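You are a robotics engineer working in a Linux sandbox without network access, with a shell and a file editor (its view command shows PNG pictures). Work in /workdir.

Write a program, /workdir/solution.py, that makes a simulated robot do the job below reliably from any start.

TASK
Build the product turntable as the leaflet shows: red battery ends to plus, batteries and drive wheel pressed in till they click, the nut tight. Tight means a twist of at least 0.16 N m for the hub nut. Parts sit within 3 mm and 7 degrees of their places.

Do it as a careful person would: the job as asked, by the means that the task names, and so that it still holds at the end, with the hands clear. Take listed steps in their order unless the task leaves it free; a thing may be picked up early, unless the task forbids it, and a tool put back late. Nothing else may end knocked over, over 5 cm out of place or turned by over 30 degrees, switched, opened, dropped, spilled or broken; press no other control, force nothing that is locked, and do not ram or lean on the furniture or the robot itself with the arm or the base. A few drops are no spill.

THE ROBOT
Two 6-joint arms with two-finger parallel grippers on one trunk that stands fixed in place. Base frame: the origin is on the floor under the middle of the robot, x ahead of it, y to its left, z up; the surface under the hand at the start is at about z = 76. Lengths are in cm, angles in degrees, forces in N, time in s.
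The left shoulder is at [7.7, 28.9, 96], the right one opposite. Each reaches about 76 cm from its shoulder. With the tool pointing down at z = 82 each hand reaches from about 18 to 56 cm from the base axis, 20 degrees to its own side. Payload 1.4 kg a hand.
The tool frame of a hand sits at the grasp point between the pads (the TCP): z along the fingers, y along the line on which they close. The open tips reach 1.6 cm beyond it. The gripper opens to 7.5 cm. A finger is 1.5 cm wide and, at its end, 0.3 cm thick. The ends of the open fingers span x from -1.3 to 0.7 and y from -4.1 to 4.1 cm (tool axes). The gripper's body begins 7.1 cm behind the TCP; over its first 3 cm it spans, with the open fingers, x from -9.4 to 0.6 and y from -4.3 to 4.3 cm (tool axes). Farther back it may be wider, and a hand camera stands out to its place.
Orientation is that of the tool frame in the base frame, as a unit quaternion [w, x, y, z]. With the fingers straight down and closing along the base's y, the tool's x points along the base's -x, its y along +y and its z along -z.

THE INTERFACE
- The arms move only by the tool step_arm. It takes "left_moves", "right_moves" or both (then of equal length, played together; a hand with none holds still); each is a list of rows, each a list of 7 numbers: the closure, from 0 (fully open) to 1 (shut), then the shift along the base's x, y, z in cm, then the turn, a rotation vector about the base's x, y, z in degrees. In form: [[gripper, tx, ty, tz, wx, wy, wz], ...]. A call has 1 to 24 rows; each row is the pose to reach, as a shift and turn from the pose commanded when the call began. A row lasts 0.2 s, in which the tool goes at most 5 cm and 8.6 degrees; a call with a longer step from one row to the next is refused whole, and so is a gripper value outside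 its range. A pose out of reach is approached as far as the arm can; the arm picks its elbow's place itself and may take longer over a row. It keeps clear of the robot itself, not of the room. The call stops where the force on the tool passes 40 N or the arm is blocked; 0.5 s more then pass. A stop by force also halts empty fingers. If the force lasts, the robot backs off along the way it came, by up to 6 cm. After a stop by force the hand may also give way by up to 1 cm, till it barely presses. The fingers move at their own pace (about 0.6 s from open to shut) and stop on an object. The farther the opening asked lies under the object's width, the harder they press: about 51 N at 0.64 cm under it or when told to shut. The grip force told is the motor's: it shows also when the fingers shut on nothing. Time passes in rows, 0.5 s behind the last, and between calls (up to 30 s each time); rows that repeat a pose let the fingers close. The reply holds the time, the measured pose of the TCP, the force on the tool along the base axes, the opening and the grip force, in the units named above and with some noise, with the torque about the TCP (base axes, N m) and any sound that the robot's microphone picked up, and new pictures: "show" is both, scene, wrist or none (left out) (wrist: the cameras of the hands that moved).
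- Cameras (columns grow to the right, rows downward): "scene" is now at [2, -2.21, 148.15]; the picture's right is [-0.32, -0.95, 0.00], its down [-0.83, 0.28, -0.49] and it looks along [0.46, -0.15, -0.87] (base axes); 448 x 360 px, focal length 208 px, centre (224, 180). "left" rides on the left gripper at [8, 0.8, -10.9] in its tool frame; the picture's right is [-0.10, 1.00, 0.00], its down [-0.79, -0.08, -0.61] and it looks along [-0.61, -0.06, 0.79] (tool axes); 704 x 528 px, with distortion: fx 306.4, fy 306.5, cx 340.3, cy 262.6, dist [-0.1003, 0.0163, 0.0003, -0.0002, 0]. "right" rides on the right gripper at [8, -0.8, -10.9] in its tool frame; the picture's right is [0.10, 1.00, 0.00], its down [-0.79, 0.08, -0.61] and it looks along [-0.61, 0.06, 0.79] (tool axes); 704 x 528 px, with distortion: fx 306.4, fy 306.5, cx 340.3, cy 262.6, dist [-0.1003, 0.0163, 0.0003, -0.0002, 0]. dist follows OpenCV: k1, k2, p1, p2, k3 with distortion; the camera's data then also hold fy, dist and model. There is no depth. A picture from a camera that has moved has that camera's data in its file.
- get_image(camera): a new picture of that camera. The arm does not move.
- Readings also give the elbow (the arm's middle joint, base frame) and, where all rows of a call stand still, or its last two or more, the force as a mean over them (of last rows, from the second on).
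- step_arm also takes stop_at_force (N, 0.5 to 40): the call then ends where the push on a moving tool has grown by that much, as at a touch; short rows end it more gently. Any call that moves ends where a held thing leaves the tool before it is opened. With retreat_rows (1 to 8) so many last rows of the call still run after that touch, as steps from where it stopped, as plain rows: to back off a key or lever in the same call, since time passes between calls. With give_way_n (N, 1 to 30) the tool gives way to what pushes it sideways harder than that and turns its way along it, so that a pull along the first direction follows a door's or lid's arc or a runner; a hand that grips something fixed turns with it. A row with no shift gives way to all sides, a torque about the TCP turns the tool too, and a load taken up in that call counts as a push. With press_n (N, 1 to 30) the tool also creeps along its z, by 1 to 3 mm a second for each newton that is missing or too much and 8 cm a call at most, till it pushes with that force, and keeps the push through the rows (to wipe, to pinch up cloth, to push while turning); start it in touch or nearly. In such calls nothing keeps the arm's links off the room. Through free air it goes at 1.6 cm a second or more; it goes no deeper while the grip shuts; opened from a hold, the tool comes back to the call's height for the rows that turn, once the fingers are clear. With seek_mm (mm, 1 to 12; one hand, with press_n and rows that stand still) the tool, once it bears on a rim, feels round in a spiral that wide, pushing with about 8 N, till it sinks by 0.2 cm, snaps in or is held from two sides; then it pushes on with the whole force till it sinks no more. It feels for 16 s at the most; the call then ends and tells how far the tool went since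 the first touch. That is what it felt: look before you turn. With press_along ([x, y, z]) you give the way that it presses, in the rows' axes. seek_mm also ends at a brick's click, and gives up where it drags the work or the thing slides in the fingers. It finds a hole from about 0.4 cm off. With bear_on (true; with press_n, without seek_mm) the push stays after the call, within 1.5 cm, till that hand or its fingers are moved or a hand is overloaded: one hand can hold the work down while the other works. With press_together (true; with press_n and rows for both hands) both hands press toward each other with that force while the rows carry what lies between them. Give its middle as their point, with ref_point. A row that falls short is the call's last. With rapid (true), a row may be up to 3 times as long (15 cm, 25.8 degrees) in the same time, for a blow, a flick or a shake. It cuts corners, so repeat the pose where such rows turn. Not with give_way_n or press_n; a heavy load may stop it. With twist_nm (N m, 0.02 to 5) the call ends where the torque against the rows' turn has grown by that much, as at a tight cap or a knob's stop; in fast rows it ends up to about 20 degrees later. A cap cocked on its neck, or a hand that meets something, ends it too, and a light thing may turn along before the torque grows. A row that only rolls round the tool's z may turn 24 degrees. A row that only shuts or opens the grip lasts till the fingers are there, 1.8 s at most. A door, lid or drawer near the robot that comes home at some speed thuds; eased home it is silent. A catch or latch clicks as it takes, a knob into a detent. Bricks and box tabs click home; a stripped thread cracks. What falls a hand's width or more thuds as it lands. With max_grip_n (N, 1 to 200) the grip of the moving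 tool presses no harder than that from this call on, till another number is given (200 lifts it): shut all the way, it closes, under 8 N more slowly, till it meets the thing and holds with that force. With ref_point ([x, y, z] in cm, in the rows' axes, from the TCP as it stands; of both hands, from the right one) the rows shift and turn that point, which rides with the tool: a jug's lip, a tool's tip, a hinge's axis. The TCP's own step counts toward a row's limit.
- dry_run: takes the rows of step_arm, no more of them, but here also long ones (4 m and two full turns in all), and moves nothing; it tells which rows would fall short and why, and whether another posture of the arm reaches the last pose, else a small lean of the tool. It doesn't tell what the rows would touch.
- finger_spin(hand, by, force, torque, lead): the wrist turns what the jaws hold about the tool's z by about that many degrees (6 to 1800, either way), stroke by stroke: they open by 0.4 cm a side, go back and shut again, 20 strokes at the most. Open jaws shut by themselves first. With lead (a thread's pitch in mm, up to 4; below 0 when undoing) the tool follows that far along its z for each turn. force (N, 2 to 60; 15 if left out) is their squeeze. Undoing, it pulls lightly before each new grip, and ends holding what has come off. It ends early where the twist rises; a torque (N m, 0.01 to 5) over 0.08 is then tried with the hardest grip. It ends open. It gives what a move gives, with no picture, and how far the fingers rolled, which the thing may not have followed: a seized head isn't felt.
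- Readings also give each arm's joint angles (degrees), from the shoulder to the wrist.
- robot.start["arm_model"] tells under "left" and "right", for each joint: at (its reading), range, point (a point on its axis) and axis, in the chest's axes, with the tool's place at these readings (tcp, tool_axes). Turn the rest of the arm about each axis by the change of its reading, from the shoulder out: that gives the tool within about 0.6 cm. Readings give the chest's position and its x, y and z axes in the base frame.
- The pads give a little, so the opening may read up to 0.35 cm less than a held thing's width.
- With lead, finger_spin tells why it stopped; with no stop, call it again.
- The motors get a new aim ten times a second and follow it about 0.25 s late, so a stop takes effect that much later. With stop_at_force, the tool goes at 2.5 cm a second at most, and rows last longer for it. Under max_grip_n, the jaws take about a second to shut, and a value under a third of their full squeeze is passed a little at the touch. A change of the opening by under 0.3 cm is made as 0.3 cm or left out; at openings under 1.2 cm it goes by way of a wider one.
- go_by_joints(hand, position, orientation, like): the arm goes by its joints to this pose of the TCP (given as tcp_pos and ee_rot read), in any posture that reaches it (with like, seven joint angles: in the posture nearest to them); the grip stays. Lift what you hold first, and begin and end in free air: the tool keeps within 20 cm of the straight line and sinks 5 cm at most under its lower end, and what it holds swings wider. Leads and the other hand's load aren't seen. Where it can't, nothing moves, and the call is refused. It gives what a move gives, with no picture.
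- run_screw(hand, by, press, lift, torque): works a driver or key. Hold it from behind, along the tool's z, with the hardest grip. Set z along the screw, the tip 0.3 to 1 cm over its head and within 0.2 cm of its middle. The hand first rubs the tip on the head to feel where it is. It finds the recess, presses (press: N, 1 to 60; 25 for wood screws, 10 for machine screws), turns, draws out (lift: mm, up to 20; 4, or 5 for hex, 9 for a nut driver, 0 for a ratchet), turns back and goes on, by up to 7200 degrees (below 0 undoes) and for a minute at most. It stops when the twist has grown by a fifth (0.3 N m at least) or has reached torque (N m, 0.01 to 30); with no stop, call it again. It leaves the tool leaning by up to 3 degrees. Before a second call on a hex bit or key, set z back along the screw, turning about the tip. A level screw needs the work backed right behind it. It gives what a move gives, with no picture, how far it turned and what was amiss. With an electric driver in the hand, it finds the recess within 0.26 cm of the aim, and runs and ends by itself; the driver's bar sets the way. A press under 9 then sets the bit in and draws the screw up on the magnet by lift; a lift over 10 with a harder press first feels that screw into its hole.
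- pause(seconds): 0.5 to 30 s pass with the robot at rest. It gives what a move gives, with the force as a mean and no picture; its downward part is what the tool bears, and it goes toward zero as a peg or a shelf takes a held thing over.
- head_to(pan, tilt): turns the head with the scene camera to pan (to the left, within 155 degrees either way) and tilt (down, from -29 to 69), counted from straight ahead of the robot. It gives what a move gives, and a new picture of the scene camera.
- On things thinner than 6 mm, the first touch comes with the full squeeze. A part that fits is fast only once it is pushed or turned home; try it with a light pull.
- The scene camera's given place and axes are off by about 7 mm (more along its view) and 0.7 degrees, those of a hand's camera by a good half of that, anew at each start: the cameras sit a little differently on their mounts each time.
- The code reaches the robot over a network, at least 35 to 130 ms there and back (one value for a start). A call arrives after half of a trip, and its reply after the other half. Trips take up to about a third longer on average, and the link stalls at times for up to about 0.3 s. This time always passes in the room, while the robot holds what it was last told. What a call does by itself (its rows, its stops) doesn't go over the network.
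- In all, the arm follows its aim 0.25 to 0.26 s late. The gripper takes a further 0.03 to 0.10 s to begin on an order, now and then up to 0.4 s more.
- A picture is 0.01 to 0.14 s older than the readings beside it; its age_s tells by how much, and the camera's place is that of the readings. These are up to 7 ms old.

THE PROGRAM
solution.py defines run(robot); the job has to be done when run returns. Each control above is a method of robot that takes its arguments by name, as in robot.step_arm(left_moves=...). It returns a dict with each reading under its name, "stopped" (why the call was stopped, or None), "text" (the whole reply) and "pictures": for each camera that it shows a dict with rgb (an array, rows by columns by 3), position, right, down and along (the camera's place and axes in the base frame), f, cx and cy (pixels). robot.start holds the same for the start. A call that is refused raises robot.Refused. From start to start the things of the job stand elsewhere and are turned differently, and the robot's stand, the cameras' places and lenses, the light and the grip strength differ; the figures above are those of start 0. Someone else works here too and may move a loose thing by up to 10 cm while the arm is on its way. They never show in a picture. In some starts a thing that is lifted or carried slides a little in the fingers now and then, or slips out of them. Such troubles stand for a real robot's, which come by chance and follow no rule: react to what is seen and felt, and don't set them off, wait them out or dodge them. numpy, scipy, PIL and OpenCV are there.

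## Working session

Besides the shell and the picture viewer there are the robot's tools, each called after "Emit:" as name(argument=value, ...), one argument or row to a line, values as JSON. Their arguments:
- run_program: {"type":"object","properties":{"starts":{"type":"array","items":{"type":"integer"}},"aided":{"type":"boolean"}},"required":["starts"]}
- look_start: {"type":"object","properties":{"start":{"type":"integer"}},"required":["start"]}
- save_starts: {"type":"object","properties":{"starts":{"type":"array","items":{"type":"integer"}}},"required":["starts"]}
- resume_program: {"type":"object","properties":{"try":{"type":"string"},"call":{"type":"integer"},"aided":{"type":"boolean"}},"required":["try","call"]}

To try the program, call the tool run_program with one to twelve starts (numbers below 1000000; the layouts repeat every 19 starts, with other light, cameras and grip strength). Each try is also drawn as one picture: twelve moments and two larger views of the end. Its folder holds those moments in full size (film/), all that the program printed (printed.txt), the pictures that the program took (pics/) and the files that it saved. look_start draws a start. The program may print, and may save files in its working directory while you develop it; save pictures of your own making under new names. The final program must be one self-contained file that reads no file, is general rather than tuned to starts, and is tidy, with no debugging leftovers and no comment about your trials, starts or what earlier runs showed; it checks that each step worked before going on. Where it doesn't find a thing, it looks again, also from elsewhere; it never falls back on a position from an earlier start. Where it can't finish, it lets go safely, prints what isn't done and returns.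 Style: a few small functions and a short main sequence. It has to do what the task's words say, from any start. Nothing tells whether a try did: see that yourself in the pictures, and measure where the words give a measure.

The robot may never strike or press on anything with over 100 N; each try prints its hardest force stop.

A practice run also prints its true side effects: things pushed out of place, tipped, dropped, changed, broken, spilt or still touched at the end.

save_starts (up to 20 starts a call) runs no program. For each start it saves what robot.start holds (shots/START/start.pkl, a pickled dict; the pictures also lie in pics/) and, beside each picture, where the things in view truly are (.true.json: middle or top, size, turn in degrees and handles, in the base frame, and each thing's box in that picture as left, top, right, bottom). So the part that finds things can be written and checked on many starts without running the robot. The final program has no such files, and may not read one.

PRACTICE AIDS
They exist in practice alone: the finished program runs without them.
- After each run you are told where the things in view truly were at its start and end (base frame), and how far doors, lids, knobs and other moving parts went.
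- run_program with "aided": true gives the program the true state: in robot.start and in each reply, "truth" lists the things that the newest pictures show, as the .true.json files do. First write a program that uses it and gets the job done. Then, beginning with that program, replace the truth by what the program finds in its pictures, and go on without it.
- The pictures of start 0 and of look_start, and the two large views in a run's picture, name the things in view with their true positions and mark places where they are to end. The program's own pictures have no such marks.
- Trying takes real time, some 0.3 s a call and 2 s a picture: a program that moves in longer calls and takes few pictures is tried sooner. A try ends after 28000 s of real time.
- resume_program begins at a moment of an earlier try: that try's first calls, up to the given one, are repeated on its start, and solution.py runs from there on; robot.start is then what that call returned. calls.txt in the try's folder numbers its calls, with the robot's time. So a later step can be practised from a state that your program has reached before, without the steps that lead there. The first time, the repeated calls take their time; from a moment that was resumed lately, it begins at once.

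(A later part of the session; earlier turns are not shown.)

```bash
cd /workdir && cat src/d_models.py src/d_sorts.py src/e_find.py
```

```text
# ---------------------------------------------------------------- the parts

# For each kind of face: how its edges stand out (None: they don't), and the tint that it passes by a threshold.
FACES = {"white": (WHITE, -YELLOW, -0.17), "steel": (ANY, -YELLOW, -0.19),
         "red": (RED, RED, 0.36), "yellow": (YELLOW, YELLOW, 0.46), "gold": (GOLD, YELLOW, 0.42), "teal": (TEAL, -RED, 0.06),
         "brass": (-RED, -RED, -0.55), "dot": (-YELLOW, ANY, -1), "hole": (DARK, ANY, -1), "bore": (ANY, ANY, -1),
         "plain": (ANY, ANY, -1), "unseen": (None, ANY, -1)}


class Shape:
    """A solid of revolution about z. Its profile runs from the bottom to the top as (radius, height, the face that follows)."""

    def __init__(self, key_face, *profile):
        self.key_face = key_face
        self.profile = np.array([p[:2] for p in profile], float)
        self.faces = [p[2] for p in profile[:-1]]
        self.ways = unit(np.diff(self.profile, axis=0))
        self.radius, self.bottom, self.top = self.profile[:, 0].max(), self.profile[0, 1], self.profile[-1, 1]
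        self.solids = [drum(a[0] - 0.03, a[1], b[1]) for a, b in zip(self.profile, self.profile[1:]) if a[0] == b[0]]
        self.points = np.vstack([ring(r, z, 0.9) for r, z in self.profile if r > 0])

    def among(self, solids):
        """The same shape, partly hidden by these solids."""
        shape = copy(self)
        shape.solids = self.solids + solids
        return shape

    def resting_height(self, axis):
        """How far the shape's lowest point lies under its middle when its z points this way."""
        return (self.profile @ [norm(axis[:2]), -axis[2]]).max()

    def edges(self, eye):
        found = [e for i in range(len(self.faces)) for e in self._outline(i, eye)]
        found = np.vstack(found + [e for i in range(1, len(self.faces)) for e in self._circle(i, eye)])
        return found[~occluded(found[:, :3], eye, self.solids)]

    def _normals(self, i, points):
        return unit(points * [1, 1, 0]) * self.ways[i, 1] - Z * self.ways[i, 0]

    def _facing(self, i, points, eye):
        return dot(self._normals(i, points), unit(eye - points))

    def _circle(self, i, eye):
        points = ring(*self.profile[i], 0.2)
        out = unit(points * [1, 1, 0])
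        back, on = (out * r + Z * z for r, z in (-self.ways[i - 1], self.ways[i]))
        before, after = self._facing(i - 1, points, eye), self._facing(i, points, eye)
        below, above = (FACES[face][0] for face in self.faces[i - 1:i + 1])
        cases = [((before > 0) & (after <= 0), back, below), ((after > 0) & (before <= 0), on, above)]
        if self.faces[i - 1] != self.faces[i] and below is not None and above is not None:
            cases.append(((before > 0.15) & (after > 0.15), on, (above - below) / max(1, norm(above - below))))
        return [edge(points, np.cross(Z, out), way, colour)[seen] for seen, way, colour in cases if colour is not None]

    def _outline(self, i, eye):
        (r0, z0), (r1, z1), (dr, dz), colour = self.profile[i], self.profile[i + 1], self.ways[i], FACES[self.faces[i]][0]
        cosine = (r0 + dr * (eye[2] - z0) / max(dz, 1e-6)) / max(norm(eye[:2]), 1e-6)
        if colour is None or z1 - z0 < 0.25 or abs(cosine) > 0.98:
            return []
        sides = [heading(np.degrees(np.arctan2(eye[1], eye[0]) + s * np.arccos(cosine))) for s in (1, -1)]
        return [line_edge(out * r0 + Z * z0, out * r1 + Z * z1, Z * dr - out * dz, colour, 0.16) for out in sides]

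    def likeness(self, view, T, key_samples=0):
        """From 0 to 1: how well the picture's colours suit the shape at T, and how much of it and of its key face shows.
        Steel is grey only where it mirrors what is above it."""
        eye, passed, shown = apply(inv(T), view.T[:3, 3]), {}, []
        for i, face in enumerate(self.faces):
            a, b = self.profile[i:i + 2]
            if norm(b - a) > 0.3:
                points = np.vstack([ring(*(a + (b - a) * share), 0.3) for share in (0.3, 0.7)])
                facing = self._facing(i, points, eye)
                grey = (2 * facing[:, None] * self._normals(i, points) - unit(eye - points)) @ T[2, :3] > 0.15
                uv = view.project(apply(T, points[(facing > 0.25) & (grey | (face != "steel")) & ~occluded(points, eye, self.solids)]))
                shown += list(view.shows(uv))
                colours, (_, tint, least) = view.sample(uv[view.shows(uv)]), FACES[face]
                faded = least * np.clip((colours.mean(1) / 70) ** 2, 0.4, 1)
                passed.setdefault(face, []).extend(np.log(colours + 15) @ tint > np.minimum(least, faded))
        shares = [np.mean(p) / 0.75 for p in passed.values() if len(p) > 5]
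        return min(shares + [1, (len(passed[self.key_face]) + 1) / (key_samples + 1)]) * min(1, np.sum(shown) / (0.75 * len(shown) + 1))


BATTERY = Shape("red", (0, -2.5, "plain"), (0.5, -2.5, "white"), (0.7, -2.48, "white"), (0.7, 1.0, "red"), (0.7, 2.38, "red"),
                (0.5, 2.4, "unseen"), (0, 2.4))
MOTOR = Shape("gold", (0, -1.05, "steel"), (1.25, -1.05, "steel"), (1.25, 0.2, "gold"), (1.25, 0.93, "steel"), (1.22, 1.05, "steel"),
              (0.19, 1.05, "plain"), (0.19, 2.1, "plain"), (0, 2.25))
WHEEL = Shape("red", (0, -0.55, "brass"), (0.65, -0.55, "red"), (1.08, -0.55, "red"), (1.35, -0.28, "red"), (1.35, 0.28, "red"),
              (1.08, 0.55, "red"), (0.65, 0.55, "brass"), (0, 0.55))
ROLLER = Shape("yellow", (0, -0.9, "dot"), (0.3, -0.9, "yellow"), (0.88, -0.9, "yellow"), (1, -0.78, "yellow"), (1, 0.78, "yellow"),
               (0.88, 0.9, "yellow"), (0.3, 0.9, "dot"), (0, 0.9))
PLATTER = Shape("white", (0, -1.45, "unseen"), (4.6, -1.45, "unseen"), (4.6, -0.43, "unseen"), (8.5, -0.43, "white"), (8.5, -0.03, "white"),
                (2.2, -0.03, "plain"), (2.2, 1.45, "plain"), (1.2, 1.45, "unseen"), (0.8, 1.45, "white"), (0.63, 1.45, "hole"), (0, 1.45))
NUT = Shape("steel", (0, -0.75, "bore"), (0.45, -0.75, "steel"), (0.9, -0.75, "plain"), (0.9, -0.25, "steel"), (1.46, -0.25, "plain"),
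            (1.46, 0.6, "steel"), (1.32, 0.75, "steel"), (0.43, 0.75, "bore"), (0, 0.75))
PLINTH = Shape("teal", (0, -2.15, "teal"), (2.7, -2.15, "teal"), (2.7, 2.08, "teal"), (2.63, 2.15, "teal"), (0, 2.15))

BAYS = [pose([-1.2, y, 0]) for y in (2.71, -2.71)]
POCKETS = [pose(heading(turn) * 6.01, rot(Z * turn)) for turn in (61.9, 180, -61.9)]
MOTOR_RING = X * 5.98


class Product:
    """The turntable's base with the parts fitted to it so far. Its x points the way of the batteries' plus ends."""

    def __init__(self):
        self.pose, self.fitted = None, []
        self.solids = [drum(0.6, 0, 6.3), drum(0.42, 0, 7.7), drum(1.6, 0, 1.65, pose(MOTOR_RING))]
        edges = [circle_edge(Z * 2, 8.5, DARK, 0.36), circle_edge(Z * 2, 8.11, DARK, 0.36), circle_edge(Z * 7.9, 0.3, ANY),
                 circle_edge(MOTOR_RING + Z * 1.69, 1.27, DARK), circle_edge(MOTOR_RING + Z * 1.69, 1.6, LIGHT)]
        self.outer_rim = len(edges[0])
        blocks = [(T, 2.59, 2.92, -0.61, 0.61, 2.41) for T in BAYS]
        blocks += [(T, 1.49, 2.11, *y, 1.96) for T in BAYS for y in ((0.75, 1.06), (-1.06, -0.75))]
        blocks += [block for T in POCKETS for block in ((T, -1.32, 1.32, 1.11, 1.37, 3.52), (T, 1.05, 1.32, -1.11, 1.11, 2.93))]
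        for T, *sizes, top in blocks:
            for side in (T, T @ turned(Z * 180)):
                self.solids.append(box(*sizes, 0, top, side))
                edges.append(placed(side, rectangle_edge(*sizes, top, LIGHT)))
        for T in BAYS:
            edges += [placed(T, rectangle_edge(-2.3, 0.72, -0.56, 0.56, 1.25, WHITE)), placed(T, rectangle_edge(0.72, 2.3, -0.51, 0.51, 1.25, RED))]
        self.solids += [box(-1.32, 1.32, -1.37, 1.37, 0, 2.5, T) for T in POCKETS]
        self.bare_edges = np.vstack(edges)
        self.bare_points = np.vstack([self.bare_edges[::2, :3]] + [ring(0.6, z, 1) for z in np.arange(2, 8.5, 0.98)])

    def edges(self, eye):
        found, solids = self.bare_edges, self.solids + [s for shape, T in self.fitted for s in solids_at(T, shape.solids)]
        near_rim = (np.arange(len(found)) < self.outer_rim) & (((eye - found[:, :3]) * found[:, 6:9]).sum(1) < 0)
        found = np.vstack([found[~near_rim]] + [placed(T, shape.edges(apply(inv(T), eye))) for shape, T in self.fitted if shape is PLATTER])
        return found[~occluded(found[:, :3], eye, solids)]

    def covered(self):
        return any(shape is PLATTER for shape, _ in self.fitted)

    def points(self):
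        return apply(self.pose, np.vstack([self.bare_points] + [apply(T, shape.points) for shape, T in self.fitted]))


# ---------------------------------------------------------------- how each kind of part is found, held and fitted

# The patch of colour by which a part is first noticed: where it lies along the part's axis and over the table, and how far off it may lead.
Mark = namedtuple("Mark", "colour radius offset height slide least candidates")
Grip = namedtuple("Grip", "T width side cost")
# postures: the ways that its axis may point as it lies about. rests: those in which it may be let go; from a leaning one it tips over.
Kind = namedtuple("Kind", "name shape mark postures grips rests reversible squeeze", defaults=[200])
# funnel: pairs of how far a part misses its seat and how high over it it is held up then.
Seat = namedtuple("Seat", "kind T funnel clicks", defaults=[False])
UPRIGHT, HEAD_FIRST, FOOT_FIRST, BY_ENDS = np.eye(4), turned(Y * 90), turned(Y * -90), turned(X * 90)


def grips(side, width, depth, leans, shifts=(0,), cost=0):
    """Tool poses in a part's axes that come from one side, with the fingertips' lowest corner depth beyond the part's middle."""
    found = []
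    for lean in sorted({sign * lean for lean in leans for sign in (1, -1)}):
        R, sign = rot(Y * lean) @ DOWN, -1 if lean > 0 else 1
        corner = X * sign * -max(0.3, TIP_HALF - abs(lean) / 60) - Z * depth
        for shift in shifts:
            found.append(Grip(side @ pose(corner + X * shift - R @ [sign * TIP_HALF, 0, TIP], R), width, side, cost + abs(shift)))
    return found


def flat(step, circle=360):
    return [heading(turn) for turn in range(0, circle, step)]


def leaning(degrees, step):
    return [rot(Z * turn) @ rot(Y * degrees) @ Z for turn in range(0, 360, step)]


BATTERIES = Kind("battery", BATTERY, Mark(RED, 0.7, 1.7, 0.7, 0.5, 0.08, 6), flat(15),
                 [g for side in (HEAD_FIRST, FOOT_FIRST) for g in grips(side, 1.4, 0.42, (0, 10, 20, 30, 38, 45, 51), (0, 0.4, -0.4))]
                 + [g for skew in (0, 13, -13, 26, -26) for g in grips(BY_ENDS @ turned(Z * skew), 5.1, 0.42, (0, 38, 45, 51), cost=2 + abs(skew) / 8)],
                 flat(30), False)
MOTORS = Kind("motor", MOTOR, Mark(GOLD, 0.6, 0.55, 1.2, 1.4, 0.08, 8), [Z] + leaning(28, 60) + flat(24),
              grips(UPRIGHT, 2.5, -0.15, (0, 12, 24, 35)) + grips(UPRIGHT, 2.5, 0.4, (0, 12, 24, 35))
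              + [g for side in (HEAD_FIRST, FOOT_FIRST) for g in grips(side, 2.5, 0.6, (0, 12, 24, 35))],
              [Z] + leaning(20, 45) + flat(45), False)
WHEELS = Kind("drive wheel", WHEEL, Mark(RED, 1.4, 0, 0.55, 0.8, 0.06, 5), [Z], grips(UPRIGHT, 2.7, 0.3, (0, 8, 16, 24, 32)), [Z], True)
ROLLERS = Kind("roller", ROLLER, Mark(YELLOW, 1.0, 0, 1.0, 0.5, 0.08, 7), [Z] + flat(20, 180),
               grips(BY_ENDS, 1.8, 0.25, (0,)) + grips(UPRIGHT, 2.0, 0.45, (0, 12, 24, 35, 44, 51), cost=1)
               + grips(HEAD_FIRST, 2.0, 0.55, (0, 12, 24, 35), cost=1), flat(30, 180) + leaning(70, 30), True)
PLATTERS = Kind("platter", PLATTER, Mark(WHITE, 8.5, 0, 1.45, 4, 0.08, 2), [Z], grips(UPRIGHT, 4.4, -0.25, (0, 8, 16, 24, 32)), [Z], False)
NUTS = Kind("hub nut", NUT, Mark(DARK, 0.42, 0.75, 1.4, 0.8, 0.14, 14), [Z, -Z] + leaning(34, 45) + flat(30),
            grips(UPRIGHT, 2.95, 0.55, (0, 8, 16, 24, 32, 40, 48)) + grips(turned(X * 180), 2.95, 0.55, (0, 20, 38, 50)), [Z] + leaning(20, 45) + flat(45), False)
PLINTHS = Kind("plinth", PLINTH, Mark(TEAL, 2.7, 0, 2.15, 2.5, 0.08, 3), [Z], grips(UPRIGHT, 5.4, 0, (0, 10, 20, 30, 38, 45, 51, 57, 63)), [Z] + leaning(20, 45), False, 15)
# The parts in the order in which they are told apart: the plainest to see first.
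PARTS = [PLATTERS, PLINTHS, WHEELS, BATTERIES, BATTERIES, ROLLERS, ROLLERS, ROLLERS, MOTORS, NUTS]
# The leaflet's steps.
SEATS = [*(Seat(BATTERIES, bay @ pose(Z * 1.95, rot(Y * 90)), [(0.13, 0.45), (0.16, 1.15)], True) for bay in BAYS),
         Seat(MOTORS, pose(MOTOR_RING + Z * 1.8), [(0.1, 0), (0.13, 0.9)]),
         Seat(WHEELS, pose(MOTOR_RING + Z * 3.7), [(0.16, 0.1), (0.2, 0.8), (0.35, 0.95)], True),
         *(Seat(ROLLERS, pocket @ pose(Z * 3.4, rot(Y * 90)), [(0.15, 0), (0.18, 0.55)]) for pocket in POCKETS),
         Seat(PLATTERS, pose(Z * 4.9), [(0.08, 0), (0.1, 2.15), (0.5, 2.15), (0.6, 3.7)]),
         Seat(NUTS, pose(Z * 8.0), [(0.13, 0), (0.17, 0.7)]),
         Seat(PLINTHS, pose(Z * 7.02), [(0.16, 0), (0.2, 1.48), (0.8, 1.48), (0.9, 3.2)])]


class Part:
    def __init__(self, kind):
        self.kind, self.shape, self.pose = kind, kind.shape, None

    def points(self):
        return apply(self.pose, self.shape.points)


# ---------------------------------------------------------------- finding things

Sighting = namedtuple("Sighting", "T quality view")
BOARDS = [(np.array([56, 29]), [1, 0.3, -1]), (np.array([22, 7]), [1, -1.15, 0])]  # sizes and tints


def from_above(view, centre, reach, z, step):
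    """The picture laid out on the level z around a centre: points, log colours, and which of them show."""
    steps = np.arange(-reach, reach, step)
    points = np.stack([*np.meshgrid(centre[0] + steps, centre[1] + steps), np.full((len(steps),) * 2, z)], -1)
    local = apply(inv(view.T), points)
    uv = view.pixels(local)
    steep = np.minimum(local[..., 2], view.T[2, 3] - z) > 0.5 * norm(local, axis=2)
    return points, np.log(view.sample(uv) + 15), view.shows(uv) & steep


def spots(view, colour, radius, z, centre, reach, count):
    """The places on the level z where a patch of this colour and radius stands out most."""
    step = np.clip(radius / 4, 0.2, 0.6)
    points, colours, shown = from_above(view, centre, reach, z, step)
    size, shown = radius / step, shown.astype(np.float32)
    tint = (colours @ colour).astype(np.float32) * shown
    near, far = (cv2.GaussianBlur(tint, (0, 0), s * size) / (cv2.GaussianBlur(shown, (0, 0), s * size) + 1e-4) for s in (0.6, 1.3))
    strength = (near - far) * shown
    peaks = (strength == cv2.dilate(strength, np.ones((int(2 * size) + 3,) * 2))) & (strength > 0.04)
    order = np.argsort(-strength[peaks])[:count]
    return points[peaks][order], strength[peaks][order]


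def ranked(view, model, guesses, reach):
    """The guesses, each slid over the picture by up to reach cm to where it suits best; the most promising first."""
    scored = []
    for T in guesses:
        pixels = reach * view.f[0] / norm(T[:3, 3] - view.T[:3, 3])
        shift, score = best_shift(view, T, model(apply(inv(T), view.T[:3, 3])), 2 * round(pixels / 2 + 0.5))
        scored.append((score, slid(view, T, shift)))
    return [T for score, T in sorted(scored, key=lambda entry: -entry[0]) if score > 0.2]


def best_of(fits):
    return max(fits, key=lambda fit: fit[1], default=(None, 0.0))


def fit_part(views, shape, T, slack, **options):
    T, quality = fit_pose(views, shape.edges, T, slack, **options)
    return T, quality * max(shape.likeness(view, T) for view in views)


def merit(shape, sighting):
    """Of two postures that fit about as well, the one that explains more edges is the better."""
    return sighting.quality * len(shape.edges(apply(inv(sighting.T), sighting.view.T[:3, 3]))) ** 0.3


def sightings(view, kind, centre, reach, level, tries=3):
    """What looks like this kind of part near a centre, lying about on that level."""
    shape, mark, found = kind.shape, kind.mark, []
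    places, strengths = spots(view, mark.colour, mark.radius, level + mark.height, centre, reach, mark.candidates)
    for place in [*places[strengths > mark.least], np.r_[centre[:2], level + mark.height]]:
        ray = unit(place - view.T[:3, 3])
        marks = [place + ray * (level + shape.resting_height(axis) + mark.offset * axis[2] - place[2]) / ray[2] for axis in kind.postures]
        guesses = ranked(view, shape.edges, [along(p - mark.offset * axis, axis) for p, axis in zip(marks, kind.postures)], mark.slide)
        fits = [Sighting(*fit_part([view], shape, T, [0.3, 0.3, 0.3, 6, 6, 6], reaches=(4, 3, 2)), view)
                for T in guesses[:tries] if shape.likeness(view, T, 8) > 0.3]
        found += sorted(fits, key=lambda fit: merit(shape, fit))[-1:]
    return [sighting for sighting in found if sighting.quality > 0.25]


def firmness(sighting):
    """A sighting fixes a place well across its ray and poorly along it."""
    ray = unit((sighting.T - sighting.view.T)[:3, 3])
    return np.eye(3) - 0.7 * np.outer(ray, ray)


def off_ray(sighting, point):
    return norm(firmness(sighting) @ (sighting.T[:3, 3] - point))


def agreed(sighting, others, shape):
    """How well the other sightings bear this one out, and its pose moved to where their rays meet."""
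    point = sighting.T[:3, 3]
    for _ in range(2):
        near = sorted((s for s in others if s is sighting or off_ray(s, point) < 0.9 + shape.radius / 4), key=lambda s: -s.quality)
        weights = [firmness(s) @ firmness(s) * s.quality ** 2 for s in near]
        point = np.linalg.solve(sum(weights), sum(W @ s.T[:3, 3] for W, s in zip(weights, near)))
    return sum(s.quality for s in near[:3]) + sighting.quality, pose(point, sighting.T[:3, :3])


def refit(view, shape, T, slide, slack, tilts=()):
    """The pose of a shape that lies within about slide cm of T in the picture, and the quality of that fit."""
    guesses = [T] + ranked(view, shape.edges, [T] + [T @ turned(tilt) for tilt in tilts], slide)[:3]
    return best_of(fit_part([view], shape, guess, slack, prior=guess, reaches=(4, 3, 2, 2)) for guess in guesses)


def fused(seen, views, shape):
    """The pose that the views bear out best of those in which a part was seen, and its quality.
    Each view is turned by what it takes for its ray to meet the others."""
    slack, views = [0.3, 0.3, 0.3, 8, 8, 8], [copy(view) for view in views]
    readings = [[Sighting(*refit(view, shape, lead.T, 1.2, slack), view) for view in views] for lead in seen]
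    seen = sorted(max(readings, key=lambda reading: sum(merit(shape, s) for s in reading)), key=lambda s: -s.quality)
    seen = [s for s in seen if s.quality >= 0.6 * seen[0].quality]
    point = agreed(seen[0], seen, shape)[1][:3, 3]
    for sighting in seen:
        eye = sighting.view.T[:3, 3]
        sighting.view.T = pose(eye, swing(sighting.T[:3, 3] - eye, point - eye) @ sighting.view.T[:3, :3])
    return best_of(fit_part([s.view for s in seen], shape, pose(point, T[:3, :3]), slack, reaches=(4, 3, 2, 2)) for T, _, _ in seen)


def base_spots(view, product, centre, reach):
    """The places of discs of the product's size and colour that stand out from what lies all around them, the clearest first."""
    scored, (colour, height) = [], (WHITE, 4.9) if product.covered() else (DARK, 1.5)
    for point in spots(view, colour, 8.5, LEVEL + height, centre, reach, 6)[0]:
        inside, outside = (view.project(point + np.vstack([ring(r, 0, 1) for r in radii])) for radii in ((3, 5, 7), (11.5,)))
        inside, outside = (np.log(view.sample(uv[view.shows(uv)]) + 15) @ colour for uv in (inside, outside))
        if min(len(inside), len(outside)) > 20 and abs(point - centre)[:2].max() < reach - 1:
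            scored.append((np.median(inside) - np.percentile(outside, 75), point - Z * height))
    return [point for score, point in sorted(scored, key=lambda entry: -entry[0]) if score > 0.15]


def find_base(view, product, guesses, reach):
    """The base's pose in a hand camera's picture, and the quality of that fit."""
    guesses = [moved(T, (T - view.T)[:3, 3] * farther) for T in guesses for farther in (0, 0.05, -0.05)]
    fit = None, 0.0
    for T in ranked(view, product.edges, guesses, reach)[:4]:
        if fit[1] < 0.7:
            T, quality = fit_pose([view], product.edges, T, [2, 2, 2, 6, 6, 6], (6, 6, 4, 3, 2, 2))
            shown = in_picture(view, T, product.edges(apply(inv(T), view.T[:3, 3])))[2].mean()
            fit = best_of([fit, (T, quality * min(1, shown / 0.45))])
    return fit


def search_base(view, product, centre, reach):
    places = base_spots(view, product, centre, reach)[:2]
    return find_base(view, product, [pose(place, rot(Z * turn)) for place in places for turn in range(0, 360, 8)], 1.8)


def find_rectangle(points, tint, size):
    """The pose of the rectangle of this size along whose edges a picture from above has most tint inside against outside."""
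    tint, scored = tint.filled(np.ma.median(tint)).astype(np.float32), []
    tint = tint.clip(*np.percentile(tint, (25, 99)))
    for R in (rot(Z * turn) for turn in np.arange(0, 180, 1.5)):
        depth = (size / 2 - abs((points - points.mean((0, 1))) @ R)[..., :2]).min(-1)
        inside, outside = (abs(depth - middle) < 0.7 for middle in (0.7, -0.7))
        score = cv2.filter2D(tint, -1, inside / inside.sum() - outside / outside.sum(), borderType=cv2.BORDER_REPLICATE)
        scored.append((pose(points.reshape(-1, 3)[score.argmax()], R), score.max()))
    return best_of(scored)[0]


def find_boards(views, centre):
    """Points of the work board with their distance from its edge, and points of the ribbed parts board that lies on it."""
    layers = [from_above(view, centre, 38, LEVEL, 0.4) for view in views]
    colours = np.ma.median(np.ma.array([c for _, c, _ in layers], mask=[np.dstack([~shown] * 3) for _, _, shown in layers]), 0)
    points, spread = layers[0][0], layers[0][0][::3, ::3].reshape(-1, 3)
    depths = [(size / 2 - abs(apply(inv(find_rectangle(points, (colours * tint).sum(2), size)), spread))[:, :2]).min(1) for size, tint in BOARDS]
    return (spread[depths[0] > 0], depths[0][depths[0] > 0]), spread[depths[1] > 0] + Z * 0.6
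```

```bash
cd /workdir && cat src/f_arm.py src/g_calibrate.py 
```

```text
# ---------------------------------------------------------------- moving an arm

# A joint's command has to lead it by so many times the way that it is to go, and by so many degrees at the most.
DRAG, FRICTION = np.array([0.7, 2.5, 0.7, 0.8, 2, 0.9]), np.array([0.22, 0.85, 0.55, 0.45, 0.42, 0.33])
STIFFNESS = np.array([1.4, 1.4, 1.4, 0.18, 0.2, 0.18])  # N m for each degree of lead
HELD_UP = 0.8  # a tool that stays so many cm short of its aim has met something
FREE_AIR = LEVEL + 11
PLATFORM_FRONT, PLATFORM_TOP = 16.6, 86.2  # what the arms stand on
NOTHING = np.zeros((0, 3))
LEANS = sorted(range(-50, 51), key=abs)


class Trouble(Exception):
    """A step did not work."""


class Arm:
    """One arm. Its poses are true ones: what the motors read, corrected by the arm's calibration."""

    def __init__(self, robot, side):
        self.robot, self.side, self.chain = robot, side, Chain(robot.start, side)
        self.sign = 1 if side == "left" else -1
        self.errors, self.gains = np.zeros(9), np.ones(3)
        self.closure, self.load, self.other, self.seen, self.heard = 0.0, NOTHING, None, [], ""
        self.columns = np.vstack([ring(r, z, 2) + self.chain.foot * [1, y, 0] for r, y in ((6.5, 1), (9, -1)) for z in range(86, 112, 2)]
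                                 + [[PLATFORM_FRONT - 0.5, y, PLATFORM_TOP - 0.5] for y in range(-45, 46, 2)])
        self.note(robot.start)
        self.aim = self.chain.inverse(self.read)
        self.mount = inv(self.read) @ View(robot.start["pictures"][side]).T

    def note(self, reply):
        w, *xyz = reply[self.side + "_ee_rot"]
        self.read = pose(reply[self.side + "_tcp_pos"], Rotation.from_quat([*xyz, w]).as_matrix())
        self.force, self.moment, self.width = (np.array(reply[self.side + name]) for name in ("_ft_force", "_moment", "_width"))

    def true(self, q, errors=None):
        errors = self.errors if errors is None else errors
        return moved(self.chain.forward(q + errors[:6]), errors[6:])

    def joints(self, T):
        return self.chain.inverse(moved(T, -self.errors[6:])) - self.errors[:6]

    @property
    def q(self):
        return self.chain.inverse(self.read)

    @property
    def pose(self):
        return self.true(self.q)

    def step(self, path, **options):
        """One call that leads the command through these joint angles."""
        start, poses = self.chain.forward(self.aim), [self.chain.forward(q) for q in path]
        rows = [[self.closure, *(T - start)[:3, 3].tolist(), *rotvec(T @ inv(start)).tolist()] for T in poses]
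        try:
            reply = self.robot.step_arm(**{self.side + "_moves": rows}, **options)
        except self.robot.Refused as refusal:
            raise Trouble(f"a move of the {self.side} arm was refused: {refusal}") from None
        self.note(reply)
        self.aim, self.heard = path[-1], self.heard + str(reply.get("heard") or "")
        if reply["stopped"]:
            self.other.note(reply)
            self.aim, self.other.aim = self.q, self.other.q
            raise Trouble(f"the {self.side} arm was stopped: {reply['stopped']}")
        if "out of reach" in reply["text"]:
            self.aim = self.q
            with suppress(self.robot.Refused):
                self.robot.go_by_joints(hand=self.side, position=reply[self.side + "_tcp_pos"], orientation=reply[self.side + "_ee_rot"],
                                        like=reply[self.side + "_joint angles"])
            raise Trouble(f"the {self.side} arm's aim is out of reach")

    def follow(self, stops, pace):
        """Lead the command through these joint angles at no more than pace cm a row."""
        path = [self.aim]
        for q in stops:
            count = 1
            while True:
                part = np.linspace(path[-1], q, count + 1)
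                poses = [self.chain.forward(p) for p in part]
                size = max(max(norm(g[:3]) / pace, norm(g[3:]) / 8) for g in map(gap, poses, poses[1:]))
                if size <= 1:
                    break
                count = max(count + 1, int(count * size))
            path += list(part[1:])
        for first in range(1, len(path), 24):
            self.step(path[first:first + 24])

    def within_limits(self, T):
        """Joint angles that bring the tool to T, leaning as little as the joints' limits allow."""
        across = unit(np.cross(Z, T[:3, 3] - self.chain.foot))
        q = self.joints(np.array([pose(T[:3, 3], rot(across * lean) @ T[:3, :3]) for lean in LEANS]))
        pitches = np.minimum(q - self.chain.limits[:, 0], self.chain.limits[:, 1] - q)[:, 1:4].min(1)
        return q[np.minimum(pitches, 3).argmax()].clip(*(self.chain.limits + [3, -3]).T)

    def glide(self, poses, pace=0.7, lead=0):
        """Go through these poses, each joint's command leading by its friction. In touch, the soft arm presses
        with 3 to 10 N for each cm that a pose lies beyond it."""
        q, goals, path = self.q, [self.within_limits(T) for T in poses], []
        slack = self.aim - lead - q
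        slack = np.where(slack * (goals[0] - q) > 0, slack.clip(-FRICTION, FRICTION), 0) * 0.6
        for goal in goals:
            slack, q = np.clip(slack + DRAG * (goal - q), -FRICTION, FRICTION), goal
            path.append(q + slack + lead)
        self.follow(path, pace)

    def straight(self, goal):
        """Go to a pose along a straight line."""
        start = self.pose
        step = gap(start, goal)
        self.glide([nudged(start, step * share) for share in np.linspace(0, 1, 2 + int(norm(step[:3]) / 0.6))[1:]])

    def settle(self, T, tolerance):
        """Come to rest at T. The joints stick, so it takes a few goes."""
        lead = np.zeros(6)
        for attempt in range(7):
            miss = (self.pose - T)[:3, 3]
            if norm(miss * [1, 1, 0.5]) < tolerance * (1 + attempt / 5) and norm(gap(self.pose, T)[3:]) < 1.5:
                break
            if attempt > 1 and norm(miss) > HELD_UP:
                raise Trouble(f"the {self.side} arm doesn't get to its aim")
            lead += (attempt > 1) * 0.3 * (self.within_limits(T) - self.q).clip(-FRICTION, FRICTION)
            self.glide([T], lead=lead)
        log('settled', attempt, (self.pose - T)[:3, 3])

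    def sink(self, goal, height, lowest):
        """Go down toward a goal from a height over it until the tool is held up."""
        while height > lowest and (self.pose - goal)[2, 3] - height < HELD_UP:
            height -= 0.5
            self.glide([moved(goal, Z * height)])
            log('sink', round(height, 2), (self.pose - goal)[:3, 3], self.force)

    def press_till_click(self, point):
        """Press straight down at a point of the load, harder and harder."""
        q, held = self.within_limits(moved(self.pose, -Z * 0.3)), apply(inv(self.pose), point)
        levers = np.array([apply(self.true(q) - self.true(q + step), held)[2] for step in np.eye(6)]) / np.radians(100)
        for force in range(8, 32, 4):
            if "snap" not in self.heard:
                self.follow([q + force * levers / STIFFNESS + FRICTION * np.tanh(levers / 0.03)], 0.7)
                log('press', force, self.force, self.moment, gap(self.true(q), self.pose), self.heard)
        self.relax()
        return "snap" in self.heard

    def relax(self):
        self.follow([self.q], 0.7)

    def set_opening(self, width, **options):
        self.closure = closure_for(width)
        self.step([self.aim] * 2, **options)

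    def lift_needed(self, T):
        return max(0, FREE_AIR - apply(T, np.vstack([gripper_corners(self.width), self.load]))[:, 2].min())

    def cleared(self, T):
        """T raised into the free air and moved off the arm's own column."""
        out = unit((T[:3, 3] - self.chain.foot) * [1, 1, 0])
        return moved(T, Z * self.lift_needed(T) + out * max(0, 9 - ((apply(T, gripper_corners(OPEN)) - self.chain.foot) @ out).min()))

    def travel(self, goal, opening=None):
        """Go to a pose by way of the free air above the work."""
        start = self.pose
        rise, fall = ([moved(T, Z * z) for z in np.linspace(0, self.lift_needed(T), 1 + int(np.ceil(self.lift_needed(T) / 2.5)))] for T in (start, goal))
        across = [self.true(q) for q in np.linspace(self.within_limits(rise[-1]), self.within_limits(fall[-1]), 2 + int(norm(gap(start, goal)) / 25))]
        if opening is not None and opening > self.width + 1 and len(rise) > 1:
            self.glide(rise[1:], pace=3)
            rise = []
        self.closure = self.closure if opening is None else closure_for(opening)
        self.glide(rise[1:] + [self.cleared(T) for T in across[1:-1]] + fall[::-1], pace=3)

    def park(self):
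        goal = pose([26, 45 * self.sign, 98], DOWN)
        if norm((self.pose - goal)[:3, 3]) > 4:
            self.travel(goal)

    def look(self):
        view = View(self.robot.get_image(camera=self.side)["pictures"][self.side], self.gains)
        view.arm, view.q, view.width = self, self.q, self.width
        return self.place_view(view)

    def place_view(self, view):
        """Give a view of this hand's camera its calibrated pose, and mask the gripper in it."""
        tool = self.true(view.q)
        view.T, view.hidden[:] = tool @ self.mount, 0
        for side in (1, -1):
            for piece in ([FINGER_OUTSIDE[:6], FINGER_INSIDE[:4]], [FINGER_OUTSIDE[5:], FINGER_INSIDE[3:], FINGER_ROOT[1:]]):
                view.hide(apply(tool, finger_points(np.vstack(piece), view.width, side)))
        view.hide(apply(tool, block_corners(np.array([[-9.5, -6, -9], [1, 6, -5.4]]))))
        return view

    def costs(self, poses, obstacles, floor, width, opening, lift=0):
        """How awkward each pose is for this arm: leaning, near a joint's limit, or close to things. Infinite where it can't be taken."""
        lean = angle(poses[:, :3, 2], -Z)
        room = self.chain.room(self.joints(np.array([poses, moved(poses, Z * lift), moved(poses, -poses[:, :3, 2] * min(lift, 3))]))).min(0)
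        cost = np.where((lean < 64) & (room > 4), (lean / 30) ** 2 + (np.maximum(14 - room, 0) / 8) ** 2, np.inf)
        usable = np.flatnonzero(np.isfinite(cost))
        if len(usable):
            R, p = poses[usable, :3, :3], poses[usable, :3, 3]
            corners = gripper_corners(opening)
            x, _, z = np.moveaxis(R @ corners.T + p[:, :, None], 1, 0)
            tips, body = z[:, corners[:, 2] > 0].min(1) - floor + 0.25, (z[:, corners[:, 2] < 0].min(1) - LEVEL - 0.3) * 0.4
            height = np.minimum(np.minimum(tips, body), np.maximum(x - PLATFORM_FRONT, z - PLATFORM_TOP).min(1))
            obstacles = np.vstack([obstacles, self.columns])
            near = obstacles[norm(obstacles - p.mean(0), axis=1) < 19 + norm(p - p.mean(0), axis=1).max()]
            local = ((near - p[:, None]) @ R).astype(np.float32)
            clearance = np.minimum(gripper_distance(local, width, opening).min(1, initial=9), height)
            cost[usable] += np.where(clearance > -0.15, (np.maximum(0.55 - clearance, 0) / 0.2) ** 2, np.inf)
        return cost

    def vantage(self, target, wish, distance, obstacles, floor):
        """The cost and pose of the best place from which the camera sees a target over the fingertips, looking about along wish."""
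        turns = np.array([rot(Z * yaw) @ rot(Y * pitch) @ DOWN for yaw in range(-180, 180, 12) for pitch in (12, 0, -10, -20, -30, -40)])
        sight, reaches = turns @ unit([-0.36, 0, 1]), np.array([1, 1.2, 1.45, 1.75, 2.1])
        poses = np.array([pose(target - s * distance * r - R @ self.mount[:3, 3], R) for r in reaches for R, s in zip(turns, sight)])
        cost = self.costs(poses, obstacles + Z * 1.5, floor, OPEN, OPEN) + np.add.outer(8 * (reaches - 1), (angle(sight, wish) / 15) ** 2).ravel()
        return cost.min(), poses[cost.argmin()]


# ---------------------------------------------------------------- calibration

ERROR_SPREAD = np.array([1, 1, 1, 3, 1.5, 3, 0.15, 0.15, 0.15])
SIGHTING_SPREAD = np.array([0.08, 0.08, 0.08, 0.25, 0.25, 0.25])


def calibrate_camera(arm, views):
    """Find where the camera truly sits from the open fingers in its pictures."""
    outline = finger_edges(OPEN)
    for view in views:
        view.T, view.hidden[:] = arm.mount, 0
    guesses = [pose(T[:3, 3]) for view in views[:3] for T in ranked(view, lambda eye: outline, [np.eye(4)], 1.3)]
    T, quality = best_of(fit_pose(views, lambda eye: outline, T, [0.5] * 3 + [0.02] * 3, (8, 6, 4, 3, 2)) for T in guesses)
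    if quality < 0.4:
        raise Trouble(f"the {arm.side} camera doesn't make out its fingers")
    arm.mount = inv(T) @ arm.mount


def calibrate_joints(arms):
    """Find the joints' offsets with which all that the arms have seen shows one level base. Returns that base's pose."""
    arms = [arm for arm in arms if arm.seen]
    q, T = arms[0].seen[0]
    first = arms[0].true(q) @ T
    first = pose([*first[:2, 3], LEVEL], rot(Z * np.degrees(np.arctan2(first[1, 0], first[0, 0]))))

    def base(x):
        return nudged(first, [*x[:3], 0, 0, x[3]])

    def misfit(x):
        errors = x[4:].reshape(-1, 9)
        misses = [gap(base(x), arm.true(q, e) @ T) for arm, e in zip(arms, errors) for q, T in arm.seen]
        return np.r_[(misses / SIGHTING_SPREAD).ravel(), (errors / ERROR_SPREAD).ravel(), x[2] / 0.15]

    x = least_squares(misfit, np.r_[np.zeros(4), *(arm.errors for arm in arms)], loss="soft_l1", f_scale=2, max_nfev=30).x
    for arm, errors in zip(arms, x[4:].reshape(-1, 9)):
        arm.errors = errors
    return base(x)


def calibrate(arm, views, product, centre):
    """Calibrate an arm, its camera's place and its colours from views of the base."""
    calibrate_camera(arm, views)
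    arm.seen, colours = [], {}
    for view in views + views:
        arm.place_view(view)
        if view not in colours:
            T, quality = (search_base(view, product, centre, 18) if product.pose is None
                          else find_base(view, product, [product.pose], 2 if arm.seen else 5))
            if quality > 0.6:
                arm.seen.append((view.q, inv(arm.true(view.q)) @ T))
                uv = view.project(apply(T, np.vstack([ring(r, 1.5, 0.3) for r in np.arange(1, 7.6, 0.5)])))
                colours[view] = view.sample(uv[view.shows(uv)]).mean(0)
                product.pose = calibrate_joints([arm.other, arm])
    misses = [norm(gap(product.pose, arm.true(q) @ T)[:3]) for q, T in arm.seen]
    log('calibrated', arm.side, arm.errors, np.array(misses))
    if len(misses) < 2 or np.median(misses) > 0.5:
        raise Trouble(f"the {arm.side} camera doesn't see the base well enough")
    gains = 60 / np.median(list(colours.values()), axis=0)
    arm.gains = arm.gains * gains
    for view in views:
        view.smooth *= gains.astype(np.float32)
```

```bash
cd /workdir && cat src/h_bench.py src/i_plan.py
```

```text
# ---------------------------------------------------------------- knowing where things are

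# What a camera looks at, as an offset from a centre (mirrored for the right arm), and by how much it turns for it.
CLOSE_LOOKS = [((0, 0), 0), ((-2, 2), 55), ((-2, 2), -55)]
SURVEY = CLOSE_LOOKS + [((-9, 16), 0), ((5, 20), 0), ((15, 6), 0)]
WIDE_SURVEY = [((-12, 2), -30), ((-10, 20), 30), ((-4, 34), 0), ((12, 30), -30), ((6, 14), 30), ((20, 12), 0), ((18, -2), 30)]


class Bench:
    """The arms, the product, and the parts that still lie about."""

    def __init__(self, robot):
        self.robot, self.product, self.board, self.ribs = robot, Product(), None, NOTHING
        self.arms = left, right = Arm(robot, "left"), Arm(robot, "right")
        left.other, right.other = right, left
        self.loose = [Part(kind) for kind in PARTS]

    def obstacles(self, but=None):
        return np.vstack([self.product.points(), self.ribs] + [part.points() for part in self.loose if part is not but and part.pose is not None])

    def nearest_first(self, point):
        return sorted(self.arms, key=lambda arm: norm(arm.chain.foot - point))

    def look_at(self, arm, target, turn, distance, obstacles, floor):
        """A view of the target, from the arm's side or turned from there. None if the arm has no place to look from."""
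        wish = rot(Z * turn) @ unit((target - arm.chain.foot) * [1, 1, 0]) * 0.5 - Z
        cost, T = arm.vantage(target, wish, distance, obstacles, floor)
        if np.isfinite(cost):
            arm.other.park()
            with suppress(Trouble):
                arm.travel(T, OPEN)
            return arm.look()

    def look_around(self, arm, centre, looks):
        views = [self.look_at(arm, centre + [x, y * arm.sign, 1], turn, 27, NOTHING, FREE_AIR + 0.5) for (x, y), turn in looks]
        return [view for view in views if view]

    def set_up(self):
        """Spot the base with the head's camera and survey the bench around it."""
        for pan in (0, 20, -20):
            for arm in self.arms:
                arm.park()
            view = View(self.robot.head_to(pan=pan, tilt=55)["pictures"]["scene"])
            for centre in base_spots(view, self.product, np.array([48, 0, LEVEL]), 28)[:2]:
                try:
                    return self.survey(centre)
                except Trouble as trouble:
                    print(f"Looking again: {trouble}.")
        raise Trouble("the base wasn't found")

    def survey(self, centre):
        """Calibrate both arms on the base, and find the parts and the bare board."""
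        self.product.pose, all_views = None, []
        for arm in self.arms:
            arm.errors, arm.seen = np.zeros(9), []
        for arm in self.nearest_first(centre):
            views = self.look_around(arm, centre, SURVEY)
            calibrate(arm, views, self.product, centre)
            all_views += views
        views, centre = [view.arm.place_view(view) for view in all_views], self.product.pose[:3, 3]
        self.find_parts(views, self.loose, centre, 42, LEVEL)
        self.board, self.ribs = find_boards(views, centre)

    def find_parts(self, views, parts, centre, reach, level):
        """Give each of these parts the free place at which the views agree best that one of its kind lies."""
        seen = {}
        for part in parts:
            part.pose = None
        for part in parts:
            kind = part.kind
            if kind.name not in seen:
                seen[kind.name] = [s for view in views for s in sightings(view, kind, centre, reach, level)]
            free = [s for s in seen[kind.name] if not self.is_known(s) and (level > LEVEL or not self.on_base(s.T))]
            support, T = max((agreed(s, free, kind.shape) for s in free), key=lambda entry: entry[0], default=(0, None))
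            part.pose = T if support > 0.9 else None
            log('found', kind.name, round(support, 2), T is not None and T[:3, 3], T is not None and T[:3, 2])

    def on_base(self, T):
        return norm((T - self.product.pose)[:2, 3]) < 7.5

    def is_known(self, sighting):
        """Whether a sighting falls on a part whose place is known already."""
        known = [(part.pose, part.shape.radius - 1) for part in self.loose if part.pose is not None]
        known += [(self.product.pose @ T, 0) for _, T in self.product.fitted]
        return any(off_ray(sighting, T[:3, 3]) < max(1.4, radius) for T, radius in known)

    def see_base(self, view):
        """Update the base's pose from a view. Returns whether it shows."""
        T, quality = find_base(view, self.product, [self.product.pose], 1.5)
        if quality < 0.5:
            T, quality = search_base(view, self.product, self.product.pose[:3, 3], 16)
        log('base', round(quality, 2), None if T is None else gap(self.product.pose, T))
        if quality >= 0.5:
            self.product.pose = T
        return quality >= 0.5

    def locate_base(self):
        centre = self.product.pose[:3, 3]
        for look in SURVEY:
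            for arm in self.nearest_first(centre):
                if any(self.see_base(view) for view in self.look_around(arm, centre, [look])):
                    return
        raise Trouble("the base wasn't found again")

    def inspect(self, part):
        """Look at a part closely from two sides. Returns whether it is there."""
        kind, target, views, seen = part.kind, part.pose[:3, 3], [], []
        level = min(target[2] - kind.shape.resting_height(part.pose[:3, 2]), LEVEL + (7.5 if self.on_base(part.pose) else 0.8))
        target = np.r_[target[:2], level + kind.shape.resting_height(part.pose[:3, 2])]
        for turn in RANDOM.uniform(-20, 20) + np.array([-45, 45, 0]):
            view = len(seen) < 2 and self.look_at(self.nearest_first(target)[0], target, turn, 17 + 0.8 * kind.shape.radius, self.obstacles(), target[2] + 2)
            if view:
                found = [s for s in sightings(view, kind, target, 5 + kind.shape.radius, level, 8) if off_ray(s, target) < 2.5]
                log('inspect', kind.name, [(s.T[:3, 3], s.T[:3, 2], round(s.quality, 2)) for s in found])
                seen += sorted(found, key=lambda s: off_ray(s, target) / 5 - s.quality)[:1]
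                views.append(view)
        T, quality = fused(seen, views, kind.shape) if seen else (None, 0)
        log('fused', T is not None and T[:3, 3], T is not None and T[:3, 2], round(quality, 2), tr(kind.name, near=target))
        if quality > 0.35:
            part.pose = T
        return quality > 0.35

    def locate(self, part):
        """Find a part's exact pose. If it isn't where it was, search around there, then all over the bench, then in the product."""
        if part.pose is not None and self.inspect(part):
            return
        base, top = self.product.pose[:3, 3], LEVEL + (4.9 if self.product.covered() else 1)
        last = base if part.pose is None else np.r_[part.pose[:2, 3], LEVEL]
        for centre, arms, looks, reach, level in ((last, 1, CLOSE_LOOKS, 18, LEVEL), (base, 2, WIDE_SURVEY, 48, LEVEL), (base, 2, CLOSE_LOOKS, 9, top)):
            views = [view for arm in self.nearest_first(centre)[:arms] for view in self.look_around(arm, centre, looks)]
            self.find_parts(views, [part], centre, reach, level)
            if part.pose is not None and self.inspect(part):
                return
        part.pose = None
        raise Trouble(f"the {part.kind.name} wasn't found")

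    def resting_places(self, part):
        """A few places on the bare board, well apart, that have room for this part."""
        (points, room), places = self.board, []
        room = np.minimum(room, cKDTree(self.obstacles(part)[:, :2]).query(points[:, :2])[0] - 1)
        score = np.where(room > norm(part.shape.profile, axis=1).max() + 0.7, np.minimum(room, 4.5) - 0.04 * norm(points[:, :2] - [35, 0], axis=1), -np.inf)
        while len(places) < 5 and np.isfinite(score.max(initial=-np.inf)):
            places.append(points[score.argmax()])
            score[norm(points - places[-1], axis=1) < 7] = -np.inf
        return places

    def add(self, part, T):
        self.loose.remove(part)
        self.product.fitted.append((part.shape, T))

    def take_back(self, kind):
        """The one part of this kind, counted as loose again if it was the last to be fitted."""
        if self.product.fitted[-1][0] is kind.shape:
            self.loose.append(Part(kind))
            self.loose[-1].pose = self.product.pose @ self.product.fitted.pop()[1]
        return next(part for part in self.loose if part.kind is kind)

    def shows_seated(self, view, shape, T):
        if not view or not self.see_base(view):
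            return False
        seen, quality = refit(view, shape.among(solids_at(inv(T), self.product.solids)), self.product.pose @ T, 0.4, [0.15, 0.15, 0.15, 2, 2, 2])
        miss = gap(self.product.pose @ T, seen)
        log('confirm', round(quality, 2), (inv(self.product.pose) @ seen - T)[:3, 3], miss[3:], [rel_truth(k.name) for k in PARTS if k.shape is shape][0])
        return quality > 0.3 and off_ray(Sighting(seen, quality, view), apply(self.product.pose, T[:3, 3])) < 0.3 and norm(miss[3:5]) < 10

    def confirm(self, arm, part, T):
        """Add a part to the product if it is seen at the pose T in the base, from where the hand is or from two other sides."""
        self.add(part, T)
        target = apply(self.product.pose, T[:3, 3])
        for turn in (None, -50, 50):
            view = arm.look() if turn is None else self.look_at(arm, target, turn, 20, self.obstacles(), FREE_AIR - 2)
            if self.shows_seated(view, part.shape, T):
                return True
        self.product.fitted.pop()
        self.loose.append(part)
        return False


# ---------------------------------------------------------------- choosing arm and grip

ROOM, LEAST_ROOM = 1.2, 0.6  # how much wider than a part the fingers open to take it and to let it go
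RELAY = 6  # the cost of setting a part down on the way
Holds = namedtuple("Holds", "costs poses")
Carry = namedtuple("Carry", "arm grip start end to_seat")


def alike(kind, T):
    """The poses in which a part looks as it does at T."""
    up = T[2, :3]
    T = T @ turned(Z * np.degrees(np.arctan2(up[1], up[0])))
    return np.array([T @ turned(X * flip) @ turned(Z * turn) for flip in (0, 180)[:1 + kind.reversible] for turn in range(0, 360, 10)])


def holds(arms, kind, T, obstacles, room, lift=3, shuffle=0, sight=0.15):
    """For each arm and grip: the lowest cost of holding a part at T that way, and the part's pose for it.
    shuffle lets other holds get a turn; sight is how much it counts that the camera looks down steeply."""
    poses, floor = alike(kind, T), T[2, 3] - kind.shape.resting_height(T[:3, 2])
    costs = np.array([arm.costs(poses @ grip.T, obstacles, floor, grip.width, grip.width + room, lift) + grip.cost / 2
                      + sight * (np.maximum(angle((poses @ grip.T @ arm.mount - poses)[:, :3, 3], Z) - 42, 0) / 10) ** 2
                      for arm in arms for grip in kind.grips])
    costs += min(shuffle, 2.5) * (RANDOM.random((len(costs), 1)) + np.cos(np.linspace(0, 4 * np.pi, len(poses)) + RANDOM.uniform(0, 7)) / 2)
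    return Holds(costs.min(1), poses[costs.argmin(1)])


def easiest_part(bench, kind, shuffle):
    """The part of this kind that is easiest to take; first of all one that has been left in the base."""
    def cost(part):
        if part.pose is None:
            return np.inf
        return min(99, holds(bench.arms, kind, part.pose, bench.obstacles(part), ROOM, 3, shuffle).costs.min()) - 100 * bench.on_base(part.pose)

    return min((part for part in bench.loose if part.kind is kind), key=cost)


def relays(bench, part, fitting):
    """For each way of resting a part on the board: its holds as it is set down, and the cost from there to its seat."""
    kind, obstacles, setting, taking = part.kind, bench.obstacles(part), [], []
    for place in bench.resting_places(part):
        for axis in kind.rests:
            settled = Z if axis[2] > 0.7 else unit(axis * [1, 1, 0])
            let_go, lying = (along(place + Z * kind.shape.resting_height(a), a) for a in (axis, settled))
            setting.append(holds(bench.arms, kind, let_go, obstacles, LEAST_ROOM))
            taking.append(holds(bench.arms, kind, lying, obstacles, ROOM).costs + RELAY + angle(axis, settled) / 15)
    direct = [(costs + fitting.costs).min() for costs in taking]
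    return [(here, min(rest, *((costs + there.costs).min() + more for there, more in zip(setting, direct))))
            for here, costs, rest in zip(setting, taking, direct)]


def plan(bench, part, seat, shuffle):
    """The first carry on the easiest way of a part to its seat, which may lead over resting places."""
    kind, obstacles = part.kind, bench.obstacles(part)
    taking = holds(bench.arms, kind, part.pose, obstacles, ROOM, 3, shuffle)
    fitting = holds(bench.arms, kind, bench.product.pose @ seat.T, obstacles, LEAST_ROOM, seat.funnel[-1][1] + 1.1, shuffle, 1)
    ends = [(fitting, 0)]
    if (taking.costs + fitting.costs).min() > RELAY + 2:
        ends += relays(bench, part, fitting)
    costs = np.array([taking.costs + end.costs + rest for end, rest in ends])
    if not np.isfinite(costs.min()):
        raise Trouble(f"no arm can take the {kind.name} to its place")
    to, way = np.unravel_index(costs.argmin(), costs.shape)
    arm, grip = divmod(way, len(kind.grips))
    log('plan', kind.name, 'to', to, bench.arms[arm].side, 'grip', grip, 'take %.1f end %.1f total %.1f direct %.1f' % (taking.costs[way], ends[to][0].costs[way], costs.min(), costs[0].min()), ends[to][0].poses[way][:3, 3], ends[to][0].poses[way][:3, 2])
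    return Carry(bench.arms[arm], kind.grips[grip], taking.poses[way], ends[to][0].poses[way], to == 0)
```

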